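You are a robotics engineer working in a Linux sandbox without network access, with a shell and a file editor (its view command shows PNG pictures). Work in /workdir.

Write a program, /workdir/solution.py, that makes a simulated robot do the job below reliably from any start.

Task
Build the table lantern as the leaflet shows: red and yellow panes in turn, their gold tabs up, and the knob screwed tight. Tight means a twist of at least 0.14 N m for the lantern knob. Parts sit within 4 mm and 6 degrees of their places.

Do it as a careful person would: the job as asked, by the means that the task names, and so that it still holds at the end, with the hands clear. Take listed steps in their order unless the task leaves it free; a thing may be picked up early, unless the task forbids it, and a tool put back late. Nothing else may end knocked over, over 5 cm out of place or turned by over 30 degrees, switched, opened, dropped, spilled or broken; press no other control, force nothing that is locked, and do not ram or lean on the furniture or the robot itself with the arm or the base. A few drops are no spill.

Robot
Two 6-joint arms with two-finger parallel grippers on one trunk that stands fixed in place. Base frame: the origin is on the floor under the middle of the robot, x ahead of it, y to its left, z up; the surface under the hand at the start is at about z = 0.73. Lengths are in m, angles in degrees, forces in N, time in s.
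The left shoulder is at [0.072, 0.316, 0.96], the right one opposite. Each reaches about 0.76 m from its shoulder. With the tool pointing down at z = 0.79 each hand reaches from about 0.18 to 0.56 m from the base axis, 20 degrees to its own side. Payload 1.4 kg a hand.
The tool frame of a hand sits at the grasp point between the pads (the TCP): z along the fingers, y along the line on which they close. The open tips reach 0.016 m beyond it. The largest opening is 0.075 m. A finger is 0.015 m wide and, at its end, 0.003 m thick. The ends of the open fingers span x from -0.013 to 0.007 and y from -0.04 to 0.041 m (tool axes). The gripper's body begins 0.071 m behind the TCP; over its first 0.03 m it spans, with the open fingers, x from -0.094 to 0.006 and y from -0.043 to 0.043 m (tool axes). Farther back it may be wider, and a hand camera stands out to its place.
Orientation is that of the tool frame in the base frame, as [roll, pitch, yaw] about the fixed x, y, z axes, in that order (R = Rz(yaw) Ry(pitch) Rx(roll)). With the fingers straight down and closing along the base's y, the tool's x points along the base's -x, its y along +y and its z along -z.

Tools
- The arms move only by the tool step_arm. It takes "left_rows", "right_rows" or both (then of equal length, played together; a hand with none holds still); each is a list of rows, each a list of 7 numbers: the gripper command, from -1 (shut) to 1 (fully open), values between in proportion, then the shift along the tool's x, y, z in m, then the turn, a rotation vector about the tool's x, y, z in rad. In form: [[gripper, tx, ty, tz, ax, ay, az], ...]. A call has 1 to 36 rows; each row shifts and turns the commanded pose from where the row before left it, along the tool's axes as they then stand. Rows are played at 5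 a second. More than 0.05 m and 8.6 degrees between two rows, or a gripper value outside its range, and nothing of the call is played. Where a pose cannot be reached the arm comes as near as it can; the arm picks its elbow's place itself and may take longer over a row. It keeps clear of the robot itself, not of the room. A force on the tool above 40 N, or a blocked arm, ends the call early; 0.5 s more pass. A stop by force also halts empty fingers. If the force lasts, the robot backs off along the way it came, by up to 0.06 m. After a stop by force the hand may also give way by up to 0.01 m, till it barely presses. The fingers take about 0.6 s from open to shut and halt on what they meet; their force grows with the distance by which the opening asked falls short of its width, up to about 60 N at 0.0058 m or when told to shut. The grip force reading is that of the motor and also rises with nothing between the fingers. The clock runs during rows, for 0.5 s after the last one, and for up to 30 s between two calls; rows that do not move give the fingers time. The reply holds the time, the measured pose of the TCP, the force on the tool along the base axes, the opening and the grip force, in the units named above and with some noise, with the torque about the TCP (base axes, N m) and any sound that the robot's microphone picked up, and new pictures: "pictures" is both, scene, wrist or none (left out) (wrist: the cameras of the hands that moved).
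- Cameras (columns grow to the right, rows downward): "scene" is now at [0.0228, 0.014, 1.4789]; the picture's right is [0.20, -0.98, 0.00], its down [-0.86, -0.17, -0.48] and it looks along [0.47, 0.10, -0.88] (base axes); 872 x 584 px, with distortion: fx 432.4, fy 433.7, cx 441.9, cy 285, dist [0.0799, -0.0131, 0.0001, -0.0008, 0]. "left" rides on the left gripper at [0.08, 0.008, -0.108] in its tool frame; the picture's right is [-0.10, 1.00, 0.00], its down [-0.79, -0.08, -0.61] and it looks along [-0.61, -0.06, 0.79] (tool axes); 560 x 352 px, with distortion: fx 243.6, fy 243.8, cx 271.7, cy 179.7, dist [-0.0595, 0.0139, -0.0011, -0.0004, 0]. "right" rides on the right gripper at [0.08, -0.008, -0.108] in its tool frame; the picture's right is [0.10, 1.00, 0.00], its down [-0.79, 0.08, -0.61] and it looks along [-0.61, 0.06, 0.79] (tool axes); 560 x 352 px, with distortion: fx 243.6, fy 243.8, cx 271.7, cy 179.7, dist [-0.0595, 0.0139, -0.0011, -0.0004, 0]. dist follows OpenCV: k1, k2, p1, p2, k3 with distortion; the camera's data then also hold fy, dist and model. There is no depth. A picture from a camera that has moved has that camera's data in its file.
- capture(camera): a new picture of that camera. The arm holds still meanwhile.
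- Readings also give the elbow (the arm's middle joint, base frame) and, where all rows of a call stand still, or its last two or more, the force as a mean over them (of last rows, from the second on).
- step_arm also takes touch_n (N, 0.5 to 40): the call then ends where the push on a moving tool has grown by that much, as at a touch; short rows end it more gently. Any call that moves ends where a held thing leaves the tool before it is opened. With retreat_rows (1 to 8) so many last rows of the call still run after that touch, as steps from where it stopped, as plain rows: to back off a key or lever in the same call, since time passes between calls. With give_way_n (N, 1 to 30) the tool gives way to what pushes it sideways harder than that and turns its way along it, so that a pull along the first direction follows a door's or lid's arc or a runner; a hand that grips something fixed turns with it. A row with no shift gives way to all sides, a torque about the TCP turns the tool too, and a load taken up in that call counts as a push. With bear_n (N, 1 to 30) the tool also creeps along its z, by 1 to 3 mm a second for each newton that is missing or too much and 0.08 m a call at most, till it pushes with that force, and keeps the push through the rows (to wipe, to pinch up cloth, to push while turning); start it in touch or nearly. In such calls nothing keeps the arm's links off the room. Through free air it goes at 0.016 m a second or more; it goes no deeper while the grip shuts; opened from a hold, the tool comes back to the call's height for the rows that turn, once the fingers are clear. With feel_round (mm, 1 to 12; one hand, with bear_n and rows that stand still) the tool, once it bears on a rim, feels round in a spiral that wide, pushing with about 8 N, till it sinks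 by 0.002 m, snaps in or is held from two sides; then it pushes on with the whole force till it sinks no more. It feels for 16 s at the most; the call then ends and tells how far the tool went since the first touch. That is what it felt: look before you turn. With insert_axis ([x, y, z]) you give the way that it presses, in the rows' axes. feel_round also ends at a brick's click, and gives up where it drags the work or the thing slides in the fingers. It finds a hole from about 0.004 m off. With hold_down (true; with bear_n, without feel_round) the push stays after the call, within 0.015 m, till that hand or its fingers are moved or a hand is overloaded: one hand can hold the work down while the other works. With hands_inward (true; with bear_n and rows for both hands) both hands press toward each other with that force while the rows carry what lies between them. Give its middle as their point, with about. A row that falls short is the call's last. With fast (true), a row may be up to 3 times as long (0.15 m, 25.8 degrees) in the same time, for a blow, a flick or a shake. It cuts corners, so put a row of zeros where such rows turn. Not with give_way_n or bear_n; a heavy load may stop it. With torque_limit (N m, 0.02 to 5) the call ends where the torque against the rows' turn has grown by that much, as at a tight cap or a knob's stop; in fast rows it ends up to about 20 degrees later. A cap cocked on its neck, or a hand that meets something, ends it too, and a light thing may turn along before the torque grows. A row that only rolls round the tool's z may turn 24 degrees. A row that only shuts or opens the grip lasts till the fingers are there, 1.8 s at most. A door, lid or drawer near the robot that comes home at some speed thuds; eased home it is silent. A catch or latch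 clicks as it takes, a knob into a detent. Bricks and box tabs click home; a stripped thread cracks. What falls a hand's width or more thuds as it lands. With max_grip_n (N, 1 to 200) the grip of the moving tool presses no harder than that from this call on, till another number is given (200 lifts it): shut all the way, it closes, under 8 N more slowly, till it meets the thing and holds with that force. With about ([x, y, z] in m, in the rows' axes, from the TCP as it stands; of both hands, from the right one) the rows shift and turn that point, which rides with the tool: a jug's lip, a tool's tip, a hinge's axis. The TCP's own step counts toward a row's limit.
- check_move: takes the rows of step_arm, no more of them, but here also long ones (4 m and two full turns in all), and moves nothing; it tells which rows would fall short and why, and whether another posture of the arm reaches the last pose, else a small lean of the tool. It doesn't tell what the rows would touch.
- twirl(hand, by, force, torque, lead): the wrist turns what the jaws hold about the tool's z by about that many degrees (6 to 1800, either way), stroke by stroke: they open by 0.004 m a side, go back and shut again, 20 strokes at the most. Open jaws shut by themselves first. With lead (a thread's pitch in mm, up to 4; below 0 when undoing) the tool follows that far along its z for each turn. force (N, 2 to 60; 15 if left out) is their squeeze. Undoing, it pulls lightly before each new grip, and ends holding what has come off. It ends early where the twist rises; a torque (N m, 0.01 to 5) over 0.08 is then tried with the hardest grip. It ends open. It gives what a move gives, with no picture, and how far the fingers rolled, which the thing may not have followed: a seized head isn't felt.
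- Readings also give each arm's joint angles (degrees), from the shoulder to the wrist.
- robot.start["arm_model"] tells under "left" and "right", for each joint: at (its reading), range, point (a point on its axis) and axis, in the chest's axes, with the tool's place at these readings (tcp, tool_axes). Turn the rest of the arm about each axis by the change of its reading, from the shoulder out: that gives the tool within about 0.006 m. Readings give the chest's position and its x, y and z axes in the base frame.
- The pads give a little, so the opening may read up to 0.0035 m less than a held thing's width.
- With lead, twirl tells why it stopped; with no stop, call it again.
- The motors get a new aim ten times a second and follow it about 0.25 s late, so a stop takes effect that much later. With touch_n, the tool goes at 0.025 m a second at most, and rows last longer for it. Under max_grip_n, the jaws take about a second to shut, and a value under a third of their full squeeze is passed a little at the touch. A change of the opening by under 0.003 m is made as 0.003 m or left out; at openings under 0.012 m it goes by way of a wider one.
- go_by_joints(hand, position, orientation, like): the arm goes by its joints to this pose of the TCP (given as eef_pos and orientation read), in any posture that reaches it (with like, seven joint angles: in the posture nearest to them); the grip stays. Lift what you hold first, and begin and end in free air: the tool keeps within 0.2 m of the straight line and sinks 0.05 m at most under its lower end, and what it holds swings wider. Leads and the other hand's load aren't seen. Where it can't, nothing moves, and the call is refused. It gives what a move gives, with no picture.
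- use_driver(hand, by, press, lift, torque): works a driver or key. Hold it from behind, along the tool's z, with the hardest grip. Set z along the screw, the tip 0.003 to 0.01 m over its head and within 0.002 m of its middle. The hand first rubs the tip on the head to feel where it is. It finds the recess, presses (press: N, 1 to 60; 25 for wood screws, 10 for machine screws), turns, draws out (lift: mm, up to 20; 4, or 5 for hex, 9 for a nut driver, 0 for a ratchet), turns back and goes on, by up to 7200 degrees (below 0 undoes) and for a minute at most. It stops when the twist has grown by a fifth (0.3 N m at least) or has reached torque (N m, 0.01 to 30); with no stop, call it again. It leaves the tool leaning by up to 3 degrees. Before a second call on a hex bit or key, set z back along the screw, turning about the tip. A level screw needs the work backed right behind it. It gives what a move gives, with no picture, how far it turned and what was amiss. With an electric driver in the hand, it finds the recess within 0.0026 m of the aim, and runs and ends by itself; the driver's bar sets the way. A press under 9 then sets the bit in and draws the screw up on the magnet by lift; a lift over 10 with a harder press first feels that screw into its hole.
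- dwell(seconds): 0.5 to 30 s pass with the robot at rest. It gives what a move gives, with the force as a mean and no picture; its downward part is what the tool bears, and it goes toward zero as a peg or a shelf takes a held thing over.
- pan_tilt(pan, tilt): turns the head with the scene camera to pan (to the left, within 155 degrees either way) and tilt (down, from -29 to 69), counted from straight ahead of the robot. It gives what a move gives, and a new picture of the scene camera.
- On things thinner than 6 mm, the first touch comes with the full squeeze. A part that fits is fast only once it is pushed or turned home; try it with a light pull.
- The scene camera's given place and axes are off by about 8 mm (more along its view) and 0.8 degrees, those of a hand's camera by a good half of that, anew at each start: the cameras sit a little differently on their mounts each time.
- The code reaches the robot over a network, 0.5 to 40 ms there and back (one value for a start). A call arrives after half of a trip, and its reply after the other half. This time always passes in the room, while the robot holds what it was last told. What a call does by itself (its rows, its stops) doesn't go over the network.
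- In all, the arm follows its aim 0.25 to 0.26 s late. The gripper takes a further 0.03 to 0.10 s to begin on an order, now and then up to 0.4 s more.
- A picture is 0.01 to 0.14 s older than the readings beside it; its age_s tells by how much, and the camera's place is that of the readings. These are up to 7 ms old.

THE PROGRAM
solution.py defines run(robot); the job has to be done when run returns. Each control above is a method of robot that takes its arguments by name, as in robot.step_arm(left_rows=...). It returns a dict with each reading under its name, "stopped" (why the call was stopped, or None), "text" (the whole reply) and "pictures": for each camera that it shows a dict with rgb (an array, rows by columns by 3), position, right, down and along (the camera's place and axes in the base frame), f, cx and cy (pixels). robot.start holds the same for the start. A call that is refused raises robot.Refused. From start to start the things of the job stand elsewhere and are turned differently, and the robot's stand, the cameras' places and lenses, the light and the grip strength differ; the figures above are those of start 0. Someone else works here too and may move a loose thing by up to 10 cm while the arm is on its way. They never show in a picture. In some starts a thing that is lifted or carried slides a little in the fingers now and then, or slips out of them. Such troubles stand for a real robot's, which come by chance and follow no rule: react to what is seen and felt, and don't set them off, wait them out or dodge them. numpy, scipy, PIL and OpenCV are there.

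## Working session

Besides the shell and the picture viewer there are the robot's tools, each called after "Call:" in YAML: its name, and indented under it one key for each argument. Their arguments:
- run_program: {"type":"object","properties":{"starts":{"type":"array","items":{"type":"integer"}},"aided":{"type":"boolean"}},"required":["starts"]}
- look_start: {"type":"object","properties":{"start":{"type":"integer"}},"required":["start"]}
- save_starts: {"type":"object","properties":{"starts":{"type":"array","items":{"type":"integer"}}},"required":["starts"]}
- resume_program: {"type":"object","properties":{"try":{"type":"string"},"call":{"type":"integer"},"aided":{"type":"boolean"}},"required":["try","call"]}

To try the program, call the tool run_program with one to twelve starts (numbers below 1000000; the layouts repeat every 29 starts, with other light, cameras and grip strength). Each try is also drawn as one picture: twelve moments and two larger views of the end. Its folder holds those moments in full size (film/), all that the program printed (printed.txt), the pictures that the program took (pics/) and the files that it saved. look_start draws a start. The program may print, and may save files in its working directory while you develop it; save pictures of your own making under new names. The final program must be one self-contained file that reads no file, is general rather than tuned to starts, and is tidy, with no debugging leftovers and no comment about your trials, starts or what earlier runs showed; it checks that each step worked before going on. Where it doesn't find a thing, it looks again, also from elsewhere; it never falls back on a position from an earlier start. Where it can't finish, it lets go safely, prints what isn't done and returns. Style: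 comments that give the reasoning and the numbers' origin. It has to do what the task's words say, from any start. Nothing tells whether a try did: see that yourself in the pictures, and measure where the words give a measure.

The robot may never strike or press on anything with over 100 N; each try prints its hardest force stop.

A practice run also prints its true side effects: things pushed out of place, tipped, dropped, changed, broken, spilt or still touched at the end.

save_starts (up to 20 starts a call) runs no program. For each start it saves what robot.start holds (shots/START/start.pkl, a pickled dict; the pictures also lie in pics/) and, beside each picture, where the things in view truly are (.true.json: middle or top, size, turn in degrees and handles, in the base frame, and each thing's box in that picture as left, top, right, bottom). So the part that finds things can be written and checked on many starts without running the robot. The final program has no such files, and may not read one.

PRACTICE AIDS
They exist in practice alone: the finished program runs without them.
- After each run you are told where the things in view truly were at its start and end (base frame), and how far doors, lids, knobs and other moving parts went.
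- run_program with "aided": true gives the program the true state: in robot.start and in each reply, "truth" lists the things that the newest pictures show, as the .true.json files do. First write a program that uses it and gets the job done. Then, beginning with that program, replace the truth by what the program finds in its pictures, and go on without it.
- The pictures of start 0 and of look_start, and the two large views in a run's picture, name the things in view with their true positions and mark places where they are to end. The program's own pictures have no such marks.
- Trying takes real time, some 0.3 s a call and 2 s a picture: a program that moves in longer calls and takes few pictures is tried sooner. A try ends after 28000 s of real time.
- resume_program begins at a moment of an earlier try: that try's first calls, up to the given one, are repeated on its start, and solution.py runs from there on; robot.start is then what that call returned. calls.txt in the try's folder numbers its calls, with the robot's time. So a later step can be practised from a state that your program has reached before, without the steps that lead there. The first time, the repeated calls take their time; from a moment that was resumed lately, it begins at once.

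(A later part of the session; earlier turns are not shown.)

```bash
cd /workdir && cat src/h_eyes* src/e_parts_how*
```

```text
# ---------------------------------------------------------------- looking

class Trouble(Exception):
    """A step did not go as planned; the caller looks again and retries or gives up."""

    def __init__(self, message, suspect=None):
        super().__init__(message)
        self.suspect = suspect      # a thing that, seen from near, was not where it was thought to be


class Part(Thing):
    """A thing on the table. It counts as lost until a picture has shown it."""

    def __init__(self, belief, name):
        self.kind = KINDS[name]
        super().__init__(belief, name, self.kind.shape)
        self.lost, self.fitted = True, 0        # fitted: the number of its seat on the lantern, from 1
        self.play = FIXED       # how loosely it lies or sits
        self.haunts = []        # (parent, pose) of seats and places where it may turn up when it is lost
        self.mirages = []       # places where the head took it to be, and a hand did not find it
        self.tries = []         # (arm, hold) with which it was to be taken
        self.tints = []

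    def astray(self):
        """Whether it is lost, or sits on something that is."""
        return self.lost or isinstance(self.parent, Part) and self.parent.astray()

    def root(self):
        """What carries it on the table, or itself."""
        return self.parent.root() if isinstance(self.parent, Part) else self

    def middle(self):
        return apply(self.world(), self.shape.corners.mean(axis=0))

    def rests(self):
        """Its ways to lie on the table, turned in steps of some 6 mm at its ends, nearest to how it lay."""
        poses = []
        for rest in self.kind.rests:
            upright = tilt_of(rest) < 1 * DEG
            period = self.kind.period * DEG if upright else 2 * np.pi
            radius = np.linalg.norm(apply(rest, self.shape.corners)[:, :2], axis=1).max()
            count = int(period * np.clip(radius, 0.025, 0.14) / (8 * MM)) + 1
            poses += [pose(turn=(upright * yaw_of(self.world()) + period * ((k + 0.5) / count - 0.5)) * Z) @ rest
                      for k in range(count)]
        return poses

    def adrift(self, T, shift, turn):
        """Covariance of its pose T when it may be shifted (mm) and turned (degrees) flat on the table."""
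        spins_unseen = self.kind.period == 0 and tilt_of(T) < 45 * DEG
        return doubt([shift, shift, 0.15], [0.05, 0.05, 0 if spins_unseen else turn], inv(T) @ flat(T))

    def lay(self, T, shift, turn):
        """Notes that it lies on the table at T, give or take so many mm and degrees."""
        self.play = self.adrift(T, 1, 1)
        self.put(None, T, self.adrift(T, shift, turn), self.adrift(T, 4, 10 if self.name == 'knob' else 3))

    def lose(self):
        """Notes that its place is unknown; the last one is kept, to begin the search there."""
        if not self.lost and not isinstance(self.parent, Arm):
            self.haunts = self.haunts + [(self.parent, self.T)]
        self.put(None, self.world(), FIXED)
        self.lost = True

    def seat(self, parent, T):
        """Notes that it sits in a seat of the parent. A part that hangs on a rim shows as a slip."""
        shift, turn = ([1, .5, .3], [1.3, .3, .5]) if parent.name == 'rack' else self.kind.joint.play
        self.play = doubt(shift, turn)
        self.put(parent, T, self.play, doubt([2, 2, 5], [2.5, 2.5, 2 * (self.kind.period > 0)]))


class Eyes:
    """What stands where, as the three cameras tell it."""

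    TRUNK, GROUND = trunk_shape(), ground_shape()
    HEAD_DOUBT = doubt([5, 5, 12], 0.7)
    ENOUGH = 50             # pixels of outline; less could be matched by chance

    def __init__(self, robot):
        self.robot = robot
        self.belief = Belief()
        self.arms = self.left, self.right = [Arm(self.belief, robot.start, side) for side in ('left', 'right')]
        self.head = Thing(self.belief, 'scene', T=View(robot.start['pictures']['scene']).read, cover=self.HEAD_DOUBT)
        self.table = pose([0.55, 0, TABLE])     # the middle of its top
        # The large things come first: once found, they explain the pixels in which small ones might be fancied.
        names = ['foot', 'roof', 'crown', 'rack', 'stand', 'leaflet'] + 6 * ['pane'] + 6 * ['post'] + ['candle', 'knob']
        self.things = [Part(self.belief, name) for name in names]
        self.foot, self.roof, self.crown, self.rack, self.stand, self.leaflet = self.things[:6]
        self.panes, self.posts = self.things[6:12], self.things[12:18]
        self.candle, self.knob = self.things[18:]
        for parts, holder, seats in [(self.panes, self.rack, BAYS), (self.posts, self.stand, COLLARS)]:
            for part, seat in zip(parts, seats):
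                part.seat(holder, seat)
                part.slip, part.haunts = FIXED, [(holder, each) for each in seats]

    def other(self, arm):
        return self.arms[arm is self.left]

    def trunk(self):
        """The trunk's pose: it is off its nominal place by as much as the arms' bases are."""
        return pose(np.mean([arm.base.T[:3, 3] - arm.linkage.base for arm in self.arms], axis=0))

    def held(self, arm):
        return next((thing for thing in self.things if thing.parent is arm), None)

    def known(self):
        """The things whose places are known."""
        return [thing for thing in self.things if not thing.astray()]

    def family(self, thing):
        """A thing and all that sits on it."""
        return [thing] + [each for child in self.things if child.parent is thing for each in self.family(child)]

    @staticmethod
    def skins(things):
        """Points all over these things, in the room."""
        return np.vstack([np.zeros((1, 3))] + [apply(thing.world(), thing.shape.skin) for thing in things])

    def hiders(self, camera, skip):
        """All that may stand between a camera and the things in `skip`, in the camera's frame."""
        back = inv(camera.world())
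        hiders = [(thing.shape, back @ thing.world(), 0) for thing in self.known() if thing not in skip]
        for arm in self.arms:
            own = camera.parent is arm
            hiders += [(shape, back @ T, 0.7 * MM if own else 4 * MM) for shape, T in arm.bodies()[:1 if own else None]]
        return hiders + [(self.TRUNK, back, 3 * MM)]

    def forecast(self, camera, thing):
        """A thing's pose in a camera's frame, and how that pose depends on the filter's errors."""
        T = thing.world()
        return inv(camera.world()) @ T, adjoint(inv(T)) @ (thing.jacobian() - camera.jacobian())

    @staticmethod
    def joined(things):
        """The things as one shape, in the frame of the first."""
        return Group([(thing.shape, inv(things[0].world()) @ thing.world()) for thing in things])

    def match(self, view, camera, things, share, noise=FIXED, guess=FIXED):
        """Fits things as one in a picture, and learns from it if that share of their outline shows.

        noise is added to the fit's own. guess is added to the doubt of a pose that was itself read off the picture.
        """
        T, jacobian = self.forecast(camera, things[0])
        fit = Fit(view, self.joined(things), T, jacobian @ self.belief.cover @ jacobian.T, self.hiders(camera, things))
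        if fit.length >= self.ENOUGH and fit.share >= share:
            step, own_noise = fit.reading()
            self.belief.loosen(things[0].block, guess)
            self.belief.learn(jacobian, step, own_noise + noise)
        return fit

    def locate(self, views, thing):
        """Matches a thing in (camera, picture) pairs. True: found; False: not there; None: the pictures do not tell."""
        def attempt():
            fits = [self.match(view, camera, [thing], thing.kind.share) for camera, view in views]
            fits = [fit for fit in fits if fit.length >= self.ENOUGH]
            matched = sum(fit.share * fit.length for fit in fits)
            return matched / sum(fit.length for fit in fits) if fits else np.nan, matched

        before = self.belief.save()
        share, matched = attempt()
        if share < 0.8 and thing.slip.any():
            # It may have slipped. A looser fit always gains a little, so it must gain clearly, and not by hiding.
            after = self.belief.save()
            self.belief.restore(before)
            self.belief.loosen(thing.block, thing.slip)
            looser, more = attempt()
            if looser > max(share + 0.07, thing.kind.share + 0.03) and more > 1.05 * matched:
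                share = looser
            else:
                self.belief.restore(after)
        if share >= thing.kind.share:
            for camera, view in views if thing in self.panes else []:
                self.see_colour(view, camera, thing)
            return True
        return False if share < thing.kind.share - 0.12 else None

    def see_colour(self, view, camera, pane):
        """Notes green over red in a pane's ground colour, where neither its frame nor a neighbour blurs into it."""
        T = inv(camera.world()) @ pane.world()
        if 4.3 * MM * abs(unit(T[:3, 3]) @ T[:3, 1]) * view.focal[0] / np.linalg.norm(T[:3, 3]) > 0.6:
            hiders = [(shape, place, margin + 2 * MM) for shape, place, margin in self.hiders(camera, [pane])]
            points, _ = visible_edges(view, self.GROUND, T, hiders)
            red, green, _ = view.smooth[view.index(view.project(apply(T, points)))].T
            pane.tints = pane.tints + list(green / (red + 0.01))

    def picture(self, camera):
        view = View(self.robot.capture(camera=camera.name)['pictures'][camera.name])
        arm = camera.parent
        if arm:
            arm.moved([arm.linkage.joints(view.read @ inv(arm.mount))])
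            self.orient(view, camera)
        return view

    def orient(self, view, camera):
        """A hand camera that may be far off is first set right by all things at once, which cannot be mistaken."""
        things = [thing for thing in self.known() if thing.parent not in self.arms]
        if things and (camera.jacobian() @ self.belief.cover @ camera.jacobian().T)[3:, 3:].trace() > (1.2 * DEG) ** 2:
            self.match(view, camera, things, 0.3, doubt(2.5, 0.5))

    def look(self, cameras, things):
        """Takes pictures and locates the things in them, in this order."""
        views = [(camera, self.picture(camera)) for camera in cameras]
        return {thing: self.locate(views, thing) if thing in self.known() else None for thing in things}

    def see_fingers(self, arm, view):
        """The fingers' outline in the hand's picture tells where the camera sits on its mount."""
        jacobian = np.zeros((6, Belief.SIZE))
        jacobian[:, arm.camera.block] = -adjoint(arm.camera.T)
        fit = Fit(view, jaw_shape(round(arm.gap / MM)), inv(arm.camera.T), jacobian @ self.belief.cover @ jacobian.T, [])
        if fit.share > 0.45:
            self.belief.learn(jacobian, *fit.reading())

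    # ------------------------------------------------------------ finding things anew

    def find_table(self):
        """Turns the head to the table and returns its picture. The window's rails look like the far edge, so several distances are tried."""
        view = View(self.robot.pan_tilt(pan=0, tilt=58)['pictures']['scene'])
        self.head.put(None, view.read, self.HEAD_DOUBT)
        fits = [Fit(view, table_shape(), inv(view.read) @ pose([x, 0, TABLE]), doubt([20, 80, 12], [0.7, 0.7, 2]), self.hiders(self.head, []))
                for x in np.arange(0.42, 0.7, 0.05)]
        best = max(fits, key=lambda fit: fit.share)
        if best.share < 0.4:
            raise Trouble('the table does not show')
        self.table = flat(view.read @ best.pose())
        return view

    def grid(self, step, margin):
        """Places on the table, at least `margin` from its edges."""
        x, y = (np.arange(margin - size / 2, size / 2 - margin, step) for size in TABLE_SIZE)
        return apply(self.table, np.stack(np.broadcast_arrays(x[:, None], y, 0), axis=-1).reshape(-1, 3))

    def vacant(self, thing, parent, T):
        """Whether a seat is to be had: its place is known, and no like part sits in it."""
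        others = [each for each in self.things if each.parent is parent and each.kind is thing.kind and each is not thing]
        return not parent.astray() and all(np.linalg.norm((each.T - T)[:3, 3]) > 10 * MM for each in others)

    def find(self, view, camera, thing):
        """Seeks a thing, with all that sits on it, in its haunts and all over the table."""
        family, before, options = self.family(thing), self.belief.save(), []
        shape, radius = self.joined(family), np.linalg.norm(np.ptp(thing.shape.corners[:, :2], axis=0)) / 2
        search = Search(view, camera.world(), self.table, self.grid(7 * MM, 0), self.hiders(camera, family))
        others = self.skins([each for each in self.known() if each not in family])
        poses = search.poses(shape, thing.rests())
        if not thing.lost:
            # It may be as it was or, if it lies on its side, end for end.
            poses += [thing.T] + [pose(thing.middle(), np.pi * Z) @ pose(-thing.middle()) @ thing.T] * int(tilt_of(thing.T) > 45 * DEG)
        haunts = [(parent, T) for parent, T in thing.haunts if not parent or self.vacant(thing, parent, T)]
        for parent, T in haunts + [(None, T) for T in poses]:
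            if parent:
                thing.seat(parent, T)
                self.belief.loosen(thing.block, thing.slip)
            else:
                thing.lay(T, 5, 10 if thing is self.knob else 4)
            fit = self.match(view, camera, family, thing.kind.share, guess=FIXED if parent else thing.adrift(T, 60, 30))
            filled = 1 if parent else search.fills(apply(fit.pose(), shape.skin))
            apart = parent or thing.shape.distance(apply(inv(thing.world()), others)).min() > -5 * MM
            if camera is self.head and any(np.linalg.norm(thing.middle() - place) < radius for place in thing.mirages):
                apart = False
            # The shorter an outline, the more of it may be matched by chance.
            if fit.length >= self.ENOUGH and fit.share >= thing.kind.share + 1.3 / np.sqrt(fit.length) and filled > 0.65 and apart:
                options.append((fit.share * filled ** 2 * fit.length ** 0.3, self.belief.save()))
            self.belief.restore(before)
        if options:
            self.belief.restore(max(options, key=lambda option: option[0])[1])
            thing.mirages = thing.mirages if camera is self.head else []
        return bool(options)

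    def survey(self, view, camera):
        """Seeks the lost things in a picture and checks the loose ones; returns those that miss from their places on the table."""
        missing = []
        for thing in self.things:
            if thing.lost:
                self.find(view, camera, thing)
            elif not (thing.fitted or thing.parent in self.arms or thing.astray()):
                if self.locate([(camera, view)], thing) is False and not thing.parent:
                    missing.append(thing)
        return missing


# ---------------------------------------------------------------- how each part is held and fitted

PAD = pose(mm(0, 0, 8))     # the middle of the pads' ends, where they touch first
AROUND = range(0, 360, 15)

# holds: tool poses in the part's frame; width and opening of the jaws in m; squeeze in N;
# tilt: the tool's lean from upright, in degrees, that serves best; contact: what the pads lie on.
BALL, ROD, FACES = 1, 2, 3      # the number of the part's freedoms that the pads then set
Grip = namedtuple('Grip', 'holds width opening squeeze tilt contact', defaults=[ROD])

# entry: the part's height over its seat at the first touch; points: the places on it that must meet their
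# counterparts, to within `tolerance`; play: how loosely it sits, in mm and degrees; rest: the height at which
# it is let go; home: the height from which it still drops in, if the hand gets no lower.
Joint = namedtuple('Joint', 'entry points tolerance play rest home', defaults=(0, 2.5 * MM))

# period: the turn in degrees after which it looks the same (0: any); rests: how it can lie on the table;
# share: how much of its outline a picture must show; weight in N; rise: the height from which the fingers
# come down on it, clear of its top, and the lift that frees it;
# grips and side_grips: for when it is upright and when it lies on its side.
Kind = namedtuple('Kind', 'shape period rests share weight rise grips side_grips joint',
                  defaults=(0.5, 0, 0, (), (), None))


def grasps(place, facings, pitches, at=EYE):
    """Tool poses, in a part's frame, that have the pads at a place; angles in degrees."""
    return np.array([at @ grasp(place, f * DEG, p * DEG) @ inv(PAD) for p in pitches for f in facings])


def side_grasps(place, facing=180):
    """Holds on a lying part from above, with the hand either way round, leaning toward the part's top."""
    pitches = np.arange(45, 91, 5)
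    return np.vstack([grasps(place, [facing], pitches), grasps(place, [facing + 180], -pitches)])


def rolled(holds, angles):
    """Holds turned either way about a round part's axis."""
    return np.vstack([pose(turn=side * angle * DEG * Z) @ holds for angle in angles for side in (-1, 1)])


def lying(height, middle, up=X):
    """A part on its side, with the axis `up` upward and its middle over the origin."""
    turn = np.array([Z, np.cross(up, Z), up])
    return pose(height * MM * Z, turn) @ pose(-middle * MM * Z)


TIP = np.zeros((1, 3))
KINDS = {
    'foot': Kind(foot_shape(), 60, [EYE], 0.5, 8.0, 40 * MM,
                 [Grip(grasps(mm(0, 0, 37), AROUND, (5, 15, 25, 35)), 49.4 * MM, 62 * MM, 60, 10)]),
    'roof': Kind(roof_shape(), 60, [EYE], 0.4, 2.5, 50 * MM,
                 [Grip(grasps(mm(0, 0, 79), AROUND, range(5, 61, 5)), 30 * MM, 50 * MM, 60, 25)], (),
                 Joint(14 * MM, np.c_[polygon(70 * MM), np.zeros(6)], 1.2 * MM, ([1, 1, .5], [.3, .3, 1.5]))),
    # The crown is held across the two rails of one side.
    'crown': Kind(crown_shape(), 60, [EYE], 0.5, 0.8, 50 * MM,
                  [Grip(np.vstack([grasps(mm(0, 0, 10.5), (0, 180), range(0, 41, 10), at) for at in SLOTS]),
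                        22 * MM, 45 * MM, 60, 20, FACES)], (),
                  Joint(13 * MM, np.array(SOCKETS)[:, :3, 3], 1.2 * MM, ([1, 1, .5], [.3, .3, .5]))),
    'rack': Kind(rack_shape(), 180, [EYE], 0.45),
    'stand': Kind(stand_shape(), 180, [EYE], 0.45),
    'leaflet': Kind(leaflet_shape(), 90, [EYE], 0.4),
    'post': Kind(post_shape(), 0, [lying(7.5, 70.5)], 0.4, 0.3, 70 * MM,
                 [Grip(grasps(mm(0, 0, 92), AROUND, range(15, 46, 5)), 16 * MM, 32 * MM, 60, 25),
                  Grip(grasps(mm(0, 0, 138), AROUND, range(5, 46, 10)), 9.5 * MM, 24 * MM, 60, -10)],
                 [Grip(side_grasps(mm(3.5, 0, 80)), 16 * MM, 36 * MM, 60, 20)],
                 Joint(13.5 * MM, TIP, 0.7 * MM, ([.4, .4, .5], [.5, .5, 0]))),
    # A pane is held at its tab, by the faces or by the edges, and let go before the fingers meet the crown.
    'pane': Kind(pane_shape(), 360, [lying(2.5, 76.5, Y)], 0.5, 0.3, 40 * MM,
                 [Grip(grasps(mm(0, 0, 147), (0, 180), range(-10, 51, 5)), 5 * MM, 22 * MM, 40, 20, FACES),
                  Grip(grasps(mm(0, 0, 147), (90, 270), range(20, 61, 5)), 60 * MM, 72 * MM, 20, 25)],
                 [Grip(side_grasps(mm(0, 7.5, 140), 270), 60 * MM, 75 * MM, 30, 20)],
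                 Joint(141 * MM, mm((-30, 0, 0), (30, 0, 0)), 0.7 * MM, ([.7, .5, .5], [.3, .3, .5]), 6 * MM, 10.5 * MM)),
    'candle': Kind(candle_shape(), 0, [EYE, lying(19, 35)], 0.4, 0.6, 65 * MM,
                   [Grip(grasps(mm(0, 0, 55), AROUND, range(5, 51, 5)), 38 * MM, 55 * MM, 20, 25)],
                   [Grip(side_grasps(mm(0, 0, 50)), 38 * MM, 58 * MM, 30, 20)],
                   Joint(12 * MM, TIP, 0.6 * MM, ([.7, .7, .5], [.3, .3, 0]))),
    # The knob slides 7 mm onto the stud before the thread takes. Where it lies hard by something tall, the hand
    # leans away from that, or takes it by its slim finial.
    'knob': Kind(knob_shape(), 0, [lying(14, 18), EYE], 0.5, 0.3, 40 * MM,
                 [Grip(grasps(mm(0, 0, 11.5), AROUND, range(20, 46, 5)), 28 * MM, 50 * MM, 30, 35)],
                 [Grip(side_grasps(mm(0, 0, 11)), 28 * MM, 50 * MM, 30, 20),
                  Grip(rolled(side_grasps(mm(3.5, 0, 11)), (13, 25)), 28 * MM, 38 * MM, 30, 0),
                  Grip(rolled(side_grasps(mm(3, 0, 27.5)), (25, 30, 35)), 17 * MM, 26 * MM, 30, -30, BALL)],
                 Joint(7 * MM, TIP, 0.4 * MM, ([.5, .5, 1], [1, 1, 0]))),
}


def flat(T):
    """The upright pose on the table below T, with the same heading."""
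    return pose([*T[:2, 3], TABLE], yaw_of(T) * Z)
```

```bash
cd /workdir && cat dev/sim.py dev/hooks.py dev/gd2.py dev/fixp.py dev/full.py dev/events.py dev/edit.py
```

```text
# kinematic dry run of the job's planning with perfect eyes
import sys; sys.path.insert(0,'/workdir/dev')
from lib import *
import traceback
V=int(os.environ.get('V',0))
if os.environ.get('HOOKS'):
    os.makedirs('/tmp/hk',exist_ok=True); os.chdir('/tmp/hk'); exec(open('/workdir/dev/hooks.py').read()); checkpoint=lambda job:0
class Bot:
    class Refused(Exception): pass
    def __init__(s,start):
        s.start=start; s.T={k:read_pose(start,k) for k in('left','right')}; s.gap={k:0.075 for k in s.T}; s.t=0; s.n=0; s.pics=0; s.twist=0.1; s.worst=(1,'')
    def reply(s):
        r={'stopped':None,'text':''}; s.n+=1
        for k,T in s.T.items():
            r[k+'_eef_pos']=T[:3,3]; r[k+'_orientation']=Rotation.from_matrix(T[:3,:3]).as_euler('xyz',degrees=True); r[k+'_finger_gap']=s.gap[k]; r[k+'_wrist_torque']=[0,0,s.twist]; r[k+'_contact_force']=[0,0,0]
        return r
    def go_by_joints(s,**k): return s.reply()
    def step_arm(s,**kw):
        for k in s.T:
            for row in kw.get(k+'_rows',[]):
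                assert np.linalg.norm(row[1:4])<=0.05 and np.linalg.norm(row[4:])<=8.6*DEG
                s.T[k]=nudge(s.T[k],np.array(row[1:])); s.t+=0.2
                if row[0]>-1: s.gap[k]=(row[0]+1)/2*0.075
                elif 'max_grip_n' in kw: s.gap[k]=s.width-0.0012
        s.t+=0.5
        return s.reply()
Arm.sag=lambda s,q:np.zeros(6)
class Sim(Job):
    def __init__(c,s):
        b=Bot(shot(s))
        if os.environ.get('HOOKS'): REC[0]=Rec(b); REC[0].log.append(('',{},b.reply()))
        super().__init__(b); c.s=s; c.notes=[]; c.strokes=0
        for a in c.arms: a.lead*=0; a.errors*=0; a.base.T=pose(mm(float(os.environ.get('SH',0)),0,float(os.environ.get('SZ',0))))@a.base.T
    def reveal(c):
        F=pickle.load(open('/workdir/view/found/t%d.pkl'%c.s,'rb')); c.table=F[0][2]
        for t,(n,lost,T) in zip(c.things,F[1:]):
            if lost: T=pose([0.19,0.06,TABLE],90*DEG*Z)@lying(14,18)
            if t.parent is None: t.lay(T,1,1)
        for p,y in zip(sorted(c.panes,key=lambda p:p.world()[0,3]),(0,1,1,0,0,1)): p.tints=[y]*30
    def find_table(c): c.reveal()
    def adapt(c,*a): pass
    def see_fingers(c,*a): pass
    def picture(c,cam): c.robot.pics+=1
    def survey(c,*a): return []
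    def find(c,*a): return True
    def locate(c,v,t): return True
    def take(c,t,plan):
        c.robot.width=plan.grip.width; T=t.world()@plan.hold
        c.say('take',t.name,plan.arm.side,'w%.0f'%(plan.grip.width/MM),'tilt %.0f'%(180-tilt_of(T)/DEG),'room %.0f'%(plan.arm.linkage.room(plan.arm.joints_for(T))/DEG),'clear %.1f'%(c.clearance(plan.arm,plan.arm.joints_for(T),c.fixtures(t),plan.grip.opening)/MM))
        super().take(t,plan)
    def say(c,*a):
        if V: print('   %4.0fs cpu %3.0f'%(c.robot.t,time.process_time()-c.t0),*a,flush=True)
    def insert(c,t,base,seat):
        a=t.parent; q=a.joints_for(raised(base.world()@seat,t.kind.joint.rest)@inv(t.T)); room=min(a.linkage.room(a.joints_for(raised(base.world()@seat,h)@inv(t.T))) for h in c.heights(t))
        cl=c.clearance(a,q,c.fixtures(),a.holding.opening,False)/MM
        c.say('  insert room %.0f clear %.1f'%(room/DEG,cl))
        c.notes.append('%s%s%.0f/%.0f'%(t.name[:2],a.side[0].upper(),180-tilt_of(a.world(q))/DEG,room/DEG)+('!%.1f'%cl if cl<2 else ''))
        super().insert(t,base,seat)
    def put_down(c,t,goal):
        c.notes.append('[%s->%s]'%(t.name,(goal[:2,3]/MM).round().astype(int))); c.say('  put down',goal[:3,3]); super().put_down(t,goal)
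    def watch(c,arm,*a,**k):
        q=arm.q; r=super().watch(arm,*a,**k)
        if not r: c.notes.append('(blind)')
        if not r or np.abs(arm.q-q).max()>0.01: c.say('  watch',arm.side,r,(arm.q/DEG).round(),'d %.2f'%np.linalg.norm(arm.camera.world()[:3,3]-a[0]))
        return r
    def convenience(c,feet):
        r=super().convenience(feet)
        if len(feet)==1: c.notes.append('foot%s conv %.1f'%((feet[0,:2,3]/MM).round().astype(int),r[0]/DEG))
        else: c.notes.append('best %.1f of %d'%(r.max()/DEG,len(r)))
        return r
    def shut_jaws(c,arm,sq):
        if c.knob.fitted:
            c.robot.width=0.028; c.strokes+=1
            if c.strokes==1: c.notes.append('screw%s %.0f'%(arm.side[0].upper(),c.stroke(arm,c.knob.world()[None,:3,3])[1][0]/DEG))
            if c.strokes>1: c.robot.twist=0.5
        super().shut_jaws(arm,sq)
if __name__=='__main__':
  for s in map(int,sys.argv[1:]):
    c=Sim(s); c.t0=time.process_time()
    try: c.build(); c.finish()
    except Trouble as e: c.notes.append('GAVE UP %s %s'%(e,c.undone()))
    print(s,'sim %.0f cpu %.0f calls %d pics %d'%(c.robot.t,time.process_time()-c.t0,c.robot.n,c.robot.pics),' '.join(c.notes),flush=True)


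# ======== development hooks (never part of the final program)
import pickle, time, os, sys, traceback
np.set_printoptions(precision=2,suppress=True,linewidth=170)
class Rec:
    def __init__(s,robot): s._r=robot; s.start=robot.start; s.Refused=robot.Refused; s.log=[('start',{},robot.start)]; s.n=0; s.t=0; s.truth={}
    def __getattr__(s,name):
        if name.startswith('_'): raise AttributeError(name)
        def call(**kw):
            s.n+=1
            try: r=getattr(s._r,name)(**kw)
            except s.Refused as e: say('REFUSED',name,str(e)[:300]); raise
            s.t=r.get('time_s',s.t)
            s.log.append((name,kw,{**r,'_n':s.n,'pictures':{c:{k:v for k,v in p.items() if k!='rgb'} for c,p in (r.get('pictures') or {}).items()}}))
            if r.get('pictures'): s.truth[s.n]=r.get('truth',[])
            if r.get('stopped'): say('   STOPPED',name,r['stopped'])
            if 'sound' in r['text']: say('   SOUND',[l for l in r['text'].split('\n') if 'sound' in l])
            return r
        return call
REC=[None]; LOGF=[None]; DEPTH=[0]; CPS=[]
def say(*a):
    if LOGF[0] is None: LOGF[0]=open('dev.txt','w')
    print('[%d %.0fs]'%((REC[0].n,REC[0].t) if REC[0] else (0,0)),*a,file=LOGF[0],flush=True)
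def mmv(v): return (np.asarray(v)/MM).round(1)
def show(T): return '%s yaw %.1f tilt %.1f'%(mmv(T[:3,3]),yaw_of(T)/DEG,tilt_of(T)/DEG)
def label(job,t): return t.name+(str(job.things.index(t)%6) if t.name in('pane','post') else '')
def brief(job,a):
    if isinstance(a,Part): return label(job,a)
    if isinstance(a,Arm): return a.side
    if isinstance(a,Thing): return a.name
    if isinstance(a,Plan): return 'plan(%s w%.0f)'%(a.arm.side,a.grip.width/MM)
    if isinstance(a,np.ndarray): return show(a) if a.shape==(4,4) else str(mmv(a)) if a.shape==(3,) else '.'
    if isinstance(a,list): return '['+' '.join(brief(job,x) for x in a[:7] if isinstance(x,Thing))+']'
    if isinstance(a,float): return '%.4g'%a
    return str(a)[:20] if isinstance(a,(int,bool,np.bool_,type(None))) else '.'
def traced(name,after=None):
    f=getattr(Job,name)
    def g(job,*a,**k):
        say('  '*DEPTH[0]+'>',name,*[brief(job,x) for x in a]); DEPTH[0]+=1
        try: r=f(job,*a,**k)
        except Trouble as e:
            if not getattr(e,'said',0): say('TROUBLE in',name,e); e.said=1
            raise
        finally: DEPTH[0]-=1
        if after: say('  '*DEPTH[0]+'<',name,after(job,r,*a))
        return r
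    setattr(Job,name,g)
def _rel(job,r,thing,base,seat): return '%s rel %s'%(r,(step_between(base.world()@seat,thing.world())/spread(1,1)).round(1))
for _n in 'get_ready place_foot shunt add_one screw withdraw take_stock finish take let_go put_down park peer'.split(): traced(_n)
traced('right_posts'); traced('check_posts',lambda job,r:'%s %s'%(r,np.array([tilt_of(p.T)/DEG for p in job.posts]).round(1)))
traced('insert',_rel); traced('sink',_rel)
traced('watch',lambda job,r,arm,target,*a:'%s q %s d %.2f'%(r,(arm.q/DEG).round(),np.linalg.norm(arm.camera.world()[:3,3]-target)))
traced('find',lambda job,r,v,c,t:'%s %s'%(r,show(t.world())))
traced('turn',lambda job,r,arm,*a:'at %d proud %.1f gap %.1f twist %.2f idle %.2f tight %s'%(r,(job.knob.T[2,3]-job.BOSS)/MM,arm.gap/MM,arm.twist,np.median(job.idle_twists),job.tight))
def _settle(job,arm,T,points,*tol,f=Job.settle):
    n=REC[0].n; a=mmv((apply(T,points)-apply(arm.world(),points)).mean(axis=0)); f(job,arm,T,points,*tol); m=apply(T,points)-apply(arm.world(),points)
    say('  '*DEPTH[0]+'settle',a,'->',mmv(m.mean(axis=0)),'max %.1f'%(np.abs(m[:,:2]).max()/MM),'in',REC[0].n-n)
Job.settle=_settle
def _shut(job,arm,sq,f=Job.shut_jaws): f(job,arm,sq); say('  '*DEPTH[0]+'shut',sq,'gap %.1f'%(arm.gap/MM))
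Job.shut_jaws=_shut
def _line(job,arm,T,*a,f=Job.line,**k):
    f(job,arm,T,*a,**k); r=REC[0].log[-1][2]
    say('  '*DEPTH[0]+'line to',mmv(T[:3,3]),'miss',(gap_between(T,arm.world())/spread(1,1)).round(1),'F',np.round(r[arm.side+'_contact_force']),'w %.1f gap %.1f'%(arm.weight,arm.gap/MM))
Job.line=_line
def _pic(job,camera,f=Job.picture):
    v=f(job,camera); v.n=REC[0].n; return v
Job.picture=_pic
OBS=[]; MID=dict(post=70.5,pane=76.5,crown=6,foot=20,candle=47,roof=49.5)
def _match(job,view,camera,things,share,*a,f=Job.match,**k):
    T0,J=job.forecast(camera,things[0]); sd=np.sqrt(np.diag(J@job.belief.cover@J.T)); fit=f(job,view,camera,things,share,*a,**k)
    n=getattr(view,'n',REC[0].n)
    if fit.length:
        OBS.append(dict(n=n,cam=camera.name,names=[label(job,t) for t in things],rel=[inv(things[0].world())@t.world() for t in things],T0=T0,T=fit.pose(),share=fit.share,length=fit.length,sd=sd,camT=camera.world(),finding='guess' in k))
        if len(things)>1 and 'guess' not in k: say('       orient',camera.name,'share %.2f len %d'%(fit.share,fit.length),(fit.step/spread(1,1)).round(1))
    return fit
Job.match=_match
def _locate(job,views,thing,f=Job.locate):
    k=len(OBS); before=thing.world(); r=f(job,views,thing); obs=OBS[k:]; err=''
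    if obs:
        ts=[t for c,v in views for t in REC[0].truth.get(getattr(v,'n',REC[0].n),[]) if thing.name in t['name']]
        if ts and thing.name in MID:
            m=apply(thing.world(),mm(0,0,MID[thing.name])); t=min(ts,key=lambda t:np.linalg.norm(t['centre']-m)); err='| est-true %s'%mmv(m-t['centre'])
        say('       see',label(job,thing),r,' '.join('%s#%d %.2f/%d'%(o['cam'][0],o['n'],o['share'],o['length']) for o in obs),'d',(gap_between(before,thing.world())/spread(1,1)).round(1),err)
    return r
Job.locate=_locate
_SHARED={id(v):('kind',k) for k,v in KINDS.items()}; _SHARED.update({id(v.shape):('shape',k) for k,v in KINDS.items()})
class _P(pickle.Pickler):
    def persistent_id(s,o):
        if isinstance(o,Rec): return 'robot'
        if isinstance(o,type) and globals().get(o.__name__) is o: return 'class:'+o.__name__
        if id(o) in _SHARED: return '%s:%s'%_SHARED[id(o)]
def dump():
    pickle.dump(REC[0].log,open('log.pkl','wb')); pickle.dump(OBS,open('obs.pkl','wb')); pickle.dump(dict(CPS),open('cps.pkl','wb'))
def checkpoint(job):
    import io,zlib
    f=io.BytesIO(); _P(f).dump(job); CPS.append((REC[0].n,zlib.compress(f.getvalue()))); say('CHECKPOINT',REC[0].n,'cpu %.0f'%time.process_time())
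def restore(run,n):
    import io,zlib
    class U(pickle.Unpickler):
        def persistent_load(s,p):
            if p=='robot': return REC[0]
            k,v=p.split(':'); return globals()[v] if k=='class' else KINDS[v] if k=='kind' else KINDS[v].shape
    job=U(io.BytesIO(zlib.decompress(pickle.load(open('/workdir/runs/%s/cps.pkl'%run,'rb'))[n]))).load()
    if REC[0]: REC[0].n=n
    return job
def _attempt(job,*a,f=Job.attempt): checkpoint(job); return f(job,*a)
Job.attempt=_attempt
def harness(body):
    def run(robot):
        REC[0]=Rec(robot); LOGF[0]=None; OBS.clear(); CPS.clear(); DEPTH[0]=0; t=time.time(); c=time.process_time()
        try: body(REC[0])
        except Exception: say(traceback.format_exc()); print(traceback.format_exc()[-600:])
        finally:
            say('END real %.0f s, cpu %.0f s'%(time.time()-t,time.process_time()-c)); dump()
    return run
import sys; sys.path.insert(0,'/workdir/dev')
from lib import *
import re
TR=trunk_shape(); rows=[]
for run in sorted(glob.glob('/workdir/runs/0*_*')):
    name=os.path.basename(run)
    if not os.path.exists(run+'/log.pkl'): continue
    try: log=pickle.load(open(run+'/log.pkl','rb'))
    except Exception: continue
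    if not isinstance(log,list) or len(log[0])!=3: continue
    b=Belief(); arms=[Arm(b,shot(0),s) for s in('left','right')]
    for a in arms: a.errors*=0; a.base.T=pose(a.linkage.base)
    low=[99,99]; last={}
    for k,kw,r in log[1:]:
        if k!='step_arm': continue
        guard=re.search(r"\((row \d+: [^)]*robot's body[^)]*)\)",r['text'])
        for a in arms:
            if a.side+'_rows' not in kw: continue
            P=np.array(r[a.side+'_eef_pos'])
            if a.side in last and np.abs(P-last[a.side]).max()<0.006 and not guard: continue
            last[a.side]=P
            a.q=a.linkage.joints(read_pose(r,a.side)); a.gap=r[a.side+'_finger_gap']
            if P[0]>0.36 and a.q[2]<115*DEG and not guard: continue
            B=a.bodies(); d=[s.distance(apply(inv(T),TR.skin[::3])).min()/MM for s,T in B[:2]+B[3:]]
            own=min(B[2][0].distance(apply(inv(B[2][1])@T,s.skin[::3])).min() for s,T in B[:2])/MM
            if guard: print(name,r.get('_n'),guard.group(1)[-45:],'trunk',np.round(d),'own %.0f'%own,(a.q/DEG).round(),flush=True)
            else: low=[min(low[0],min(d)),min(low[1],own)]
    rows.append((name,*np.round(low)))
print(sorted([(r[1],r[0]) for r in rows])[:14]); print(sorted([(r[2],r[0]) for r in rows])[:14])
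def body(robot):
    job=restore('034_start29',525); job.robot=robot
    job.withdraw()
    def leaning():
        for p in job.posts: p.slip=doubt(0.3,[4,4,0])
        for arm in job.arms:
            if job.watch(arm,job.foot.world()[:3,3]+0.09*Z,30*DEG,0):
                job.look([arm.camera],[job.foot,job.crown]+job.posts)
        say('LEAN',[round(tilt_of(p.T)/DEG,1) for p in job.posts])
    leaning()
    crown=job.crown; heights=(0,18*MM)
    seat=min(job.seats(crown)[1][0],key=lambda T:np.linalg.norm(T-crown.T))
    plan=job.choose(crown,crown.world()[None],heights)
    for pane in job.panes: pane.pass_to(job.foot,FIXED,pane.slip)
    job.post(plan.arm,crown,plan.hold,[crown.world()],heights)
    job.take(crown,plan,heights[-1])
    job.look([job.left.camera,job.right.camera,job.head],[crown]+job.posts)
    say('LEAN',[round(tilt_of(p.T)/DEG,1) for p in job.posts])
    job.insert(crown,job.foot,seat)
    job.withdraw(); job.picture(job.head)
    leaning()
run=harness(body)
run=harness(run)

# ---- perception events, for offline replay (dev/rp.py)
EV=[]; EVD=[0]; JOB=[None]
def _ix(t): return JOB[0].things.index(t)
def recorded(cls,name,enc,nest=True):
    f=getattr(cls,name)
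    def g(self,*a,**k):
        if isinstance(self,Job): JOB[0]=self
        if EVD[0]==0 and JOB[0] is not None: EV.append((name,REC[0].n,*enc(self,*a,**k)))
        EVD[0]+=nest
        try: return f(self,*a,**k)
        finally: EVD[0]-=nest
    setattr(cls,name,g)
def _vn(v): return getattr(v,'n',REC[0].n)
recorded(Job,'note',lambda s,arm,reply,path=():(arm.side,list(path)))
recorded(Job,'look',lambda s,cams,things:([c.name for c in cams],[_ix(t) for t in things]))
recorded(Job,'picture',lambda s,c:(c.name,))
recorded(Job,'survey',lambda s,v,c:(_vn(v),c.name))
recorded(Job,'find',lambda s,v,c,t:(_vn(v),c.name,_ix(t)))
recorded(Job,'locate',lambda s,views,t:([(c.name,_vn(v)) for c,v in views],_ix(t)))
recorded(Job,'find_table',lambda s:())
recorded(Job,'see_fingers',lambda s,arm,v:(arm.side,))
recorded(Job,'count_in',lambda s,parts:([_ix(t) for t in parts],))
recorded(Job,'sink',lambda s,t,base,seat:(_ix(t),_ix(base),seat),False)
recorded(Part,'seat',lambda s,parent,T:(_ix(s),_ix(parent),T))
recorded(Part,'lay',lambda s,T,a,b:(_ix(s),T,a,b))
recorded(Part,'lose',lambda s:(_ix(s),))
recorded(Belief,'loosen',lambda s,block,cover:(block,cover))
def _gi(t,grip): return [g.width for g in list(t.kind.grips)+list(t.kind.side_grips) if True].index(grip.width) if tilt_of(t.world())<1 else len(t.kind.grips)
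if hasattr(Job,'grasped'): recorded(Job,'grasped',lambda s,t,plan:(_ix(t),plan.arm.side,_gi(t,plan.grip),plan.hold))
else:
    def _take(job,t,plan,f=Job.take): job._plan=plan; f(job,t,plan)
    Job.take=_take
    recorded(Thing,'pass_to',lambda t,*a:(_ix(t),JOB[0]._plan.arm.side,_gi(t,JOB[0]._plan.grip),JOB[0]._plan.hold))
def dump(f=dump): f(); pickle.dump(EV,open('ev.pkl','wb')); EV.clear(); JOB[0]=None
def sub(f,a,b):
    f='/workdir/src/'+f+'.py' if '/' not in f else f
    s=open(f).read(); assert s.count(a)==1,(f,s.count(a),a); open(f,'w').write(s.replace(a,b))
def between(f,a,b,new):
    f='/workdir/src/'+f+'.py' if '/' not in f else f
    s=open(f).read(); i=s.index(a); j=s.index(b,i+1) if b else len(s); open(f,'w').write(s[:i]+new+s[j:])
```

```bash
cd /workdir && cat src/a_head.py && sed -n 1,131p src/b_shape.py
```

```text
import itertools
from collections import namedtuple
from functools import lru_cache

import cv2
import numpy as np
from scipy.spatial import ConvexHull, cKDTree
from scipy.spatial.transform import Rotation

MM = 0.001
DEG = np.pi / 180
EYE = np.eye(4)
X, Y, Z = np.eye(3)


# ---------------------------------------------------------------- rigid motions

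def rot(vector):
    """Rotation matrix of a rotation vector (Rodrigues)."""
    return cv2.Rodrigues(np.asarray(vector, float))[0]


def rotvec(matrix):
    return Rotation.from_matrix(matrix[:3, :3]).as_rotvec()


def pose(place=(0, 0, 0), turn=None):
    """4 x 4 pose from a place and a rotation (matrix or rotation vector)."""
    T = np.eye(4)
    T[:3, 3] = place
    if turn is not None:
        T[:3, :3] = turn if np.ndim(turn) == 2 else rot(turn)
    return T


def inv(T):
    return pose(-T[:3, :3].T @ T[:3, 3], T[:3, :3].T)


def apply(T, points):
    return np.asarray(points) @ T[:3, :3].T + T[:3, 3]


def nudge(T, step):
    """T shifted and turned by a small step given in its own axes."""
    return T @ pose(step[:3], step[3:])


def step_between(A, B):
    """The step, in A's axes, that nudges A to B."""
    D = inv(A) @ B
    return np.r_[D[:3, 3], rotvec(D)]


def adjoint(T):
    """Takes a small step in T's axes to the same motion in the outer axes."""
    R = T[:3, :3]
    return np.block([[R, np.cross(T[:3, 3], R.T).T], [0 * R, R]])


def spread(shift, turn):
    """Standard deviations of a pose from mm and degrees (one number or three each)."""
    return np.r_[np.ones(3) * shift * MM, np.ones(3) * turn * DEG]


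def doubt(shift, turn, at=EYE):
    """Covariance of a pose that is off by so many mm and degrees in the frame `at`."""
    root = adjoint(at) * spread(shift, turn)
    return root @ root.T


def raised(T, height):
    return pose(height * Z) @ T


def backed(tools, height):
    """Tool poses (... x 4 x 4) raised within the plane between the jaws, so that these keep clear of what they straddle."""
    tools, across = tools.copy(), tools[..., :3, 1]
    tools[..., :3, 3] += height * (Z - across * across[..., 2:])
    return tools


def spins(count):
    return np.array([pose(turn=2 * np.pi * k / count * Z) for k in range(count)])


def gap_between(A, B):
    """Shift and turn, in the outer axes, that take pose A to pose B."""
    return np.r_[B[:3, 3] - A[:3, 3], rotvec(B[:3, :3] @ A[:3, :3].T)]


def unit(v):
    return v / np.linalg.norm(v, axis=-1, keepdims=True)


def heading(angle):
    return np.array([np.cos(angle), np.sin(angle), 0.0])


def yaw_of(T):
    return np.arctan2(T[1, 0], T[0, 0])


def tilt_of(T):
    return np.arccos(np.clip(T[2, 2], -1, 1))


def wrap(angle, period=2 * np.pi):
    return (angle + period / 2) % period - period / 2


# ---------------------------------------------------------------- shapes

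class Shape:
    """A rigid thing: the edges that show in a picture, and convex solids that hide and collide."""

    SPACING = 2.5 * MM      # between edge points: 2 to 4 pixels in a hand camera

    def __init__(self):
        self.points = np.zeros((0, 3))
        self.tangents = np.zeros((0, 3))
        self.faces = np.zeros((0, 3))       # for a marking, the normal of the face that it is on
        self.lathes = []
        self.planes = np.zeros((0, 4))
        self.first_plane = []
        self.solids = []
        self.corners = np.zeros((0, 3))
        self.skin = np.zeros((0, 3))

    def add_edges(self, points, tangents, at, face=0 * Z):
        self.points = np.vstack([self.points, apply(at, points)])
        self.tangents = np.vstack([self.tangents, tangents @ at[:3, :3].T])
        self.faces = np.vstack([self.faces, np.tile(at[:3, :3] @ face, (len(points), 1))])

    def line(self, a, b, at=EYE, face=0 * Z):
        a, b = np.asarray(a, float), np.asarray(b, float)
        count = max(1, int(np.linalg.norm(b - a) / self.SPACING))
        share = (np.arange(count)[:, None] + 0.5) / count
        self.add_edges(a + share * (b - a), np.tile(unit(b - a), (count, 1)), at, face)

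    def loop(self, corners, at=EYE, face=0 * Z):
        for a, b in zip(corners, np.roll(corners, -1, axis=0)):
            self.line(a, b, at, face)

    def circle(self, radius, z, at=EYE):
        angle = np.linspace(0, 2 * np.pi, max(12, int(2 * np.pi * radius / self.SPACING)), endpoint=False)
        c, s = np.cos(angle), np.sin(angle)
        self.add_edges(np.c_[radius * c, radius * s, z + 0 * c], np.c_[-s, c, 0 * c], at)

    def solid(self, corners, at=EYE):
        corners = apply(at, corners)
        hull = ConvexHull(corners)
        planes = np.unique(hull.equations.round(6), axis=0)
        self.first_plane.append(len(self.planes))
        self.planes = np.vstack([self.planes, planes])
        self.solids.append(corners)
        self.corners = np.vstack(self.solids)
        # Points all over the surface, one to a cell of 6 mm, stand for the solid as an obstacle.
        shares = np.array([(i, j, 24 - i - j) for i in range(25) for j in range(25 - i)]) / 24
        points = np.vstack([corners, *(shares @ corners[hull.simplices])])
        self.skin = np.vstack([self.skin, points[np.unique(points // (6 * MM), axis=0, return_index=True)[1]]])

    def prism(self, outline, z0, z1, at=EYE, edges=True):
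        low, high = (np.c_[outline, np.full(len(outline), z)] for z in (z0, z1))
        self.solid(np.vstack([low, high]), at)
        if edges:
            self.loop(low, at)
            self.loop(high, at)
            for a, b in zip(low, high):
                self.line(a, b, at)

    def lathe(self, profile, at=EYE, solid=True):
        """A convex turned body from (radius, z) pairs; its outline depends on the view."""
        if solid:
            self.solid(np.vstack([np.c_[polygon(r, 10), np.full(10, z)] for r, z in profile]), at)
        for (r0, z0), (r1, z1) in zip(profile, profile[1:]):
            count = max(1, int(np.hypot(r1 - r0, z1 - z0) / self.SPACING))
            share = (np.arange(count) + 0.5) / count
            self.lathes.append((at, r0 + share * (r1 - r0), z0 + share * (z1 - z0), (r1 - r0) / (z1 - z0)))

    def edges(self, eye):
        """All edge points and their tangents as seen from a place in the shape's own frame."""
        # At a grazing view, markings crowd so that they would be mistaken for the face's own edges.
        plain = (unit(eye - self.points) * self.faces).sum(axis=1) >= 0.3 * np.linalg.norm(self.faces, axis=1)
        points, tangents = [self.points[plain]], [self.tangents[plain]]
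        for at, r, z, slope in self.lathes:
            e = apply(inv(at), eye)
            # On the outline the surface normal (cos a, sin a, -slope) is square to the line of sight.
            cosine = (r + slope * (e[2] - z)) / max(np.hypot(e[0], e[1]), 1e-6)
            ok = np.abs(cosine) < 1
            for side in (-1, 1):
                a = np.arctan2(e[1], e[0]) + side * np.arccos(cosine[ok])
                c, s = np.cos(a), np.sin(a)
                points.append(apply(at, np.c_[r[ok] * c, r[ok] * s, z[ok]]))
                tangents.append(unit(np.c_[slope * c, slope * s, 1 + 0 * c]) @ at[:3, :3].T)
        return np.vstack(points), np.vstack(tangents)

    def hides(self, points, eye, grow):
        """Which of the lines from the points to the eye pass through the shape, grown by so much."""
        if not self.first_plane:
            return np.zeros(len(points), bool)
        normals, offsets = self.planes[:, :3], self.planes[:, 3] - grow
        start = (points @ normals.T + offsets).astype(np.float32)
        change = (normals @ eye + offsets).astype(np.float32) - start
        crossing = -start / np.where(np.abs(change) < 1e-9, 1e-9, change)
        enter = np.maximum.reduceat(np.where(change < 0, crossing, 0), self.first_plane, axis=1)
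        leave = np.minimum.reduceat(np.where(change >= 0, crossing, 1), self.first_plane, axis=1)
        return (np.maximum(enter, 0) < np.minimum(leave, 1)).any(axis=1)

    def distance(self, points):
        """A lower bound of each point's distance from the shape; below 0 inside it."""
        heights = points @ self.planes[:, :3].T + self.planes[:, 3]
        return np.maximum.reduceat(heights, self.first_plane, axis=1).min(axis=1)


class Group:
    """Several shapes, as (shape, pose) pairs, that are matched to a picture as one."""

    def __init__(self, members):
        self.members = members
        self.skin = np.vstack([apply(T, shape.skin) for shape, T in members])

    def edges(self, eye):
        each = [(T, *shape.edges(apply(inv(T), eye))) for shape, T in self.members]
        return np.vstack([apply(T, points) for T, points, _ in each]), np.vstack([along @ T[:3, :3].T for T, _, along in each])

    def hides(self, points, eye, grow):
        hidden = np.zeros(len(points), bool)
        for shape, T in self.members:
            hidden[~hidden] = shape.hides(apply(inv(T), points[~hidden]), apply(inv(T), eye), grow)
        return hidden


def polygon(radius, count=6):
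    angle = np.arange(count) * 2 * np.pi / count
    return radius * np.c_[np.cos(angle), np.sin(angle)]


def rectangle(length, width):
    return np.array([[1, 1], [-1, 1], [-1, -1], [1, -1]]) * [length / 2, width / 2]
```

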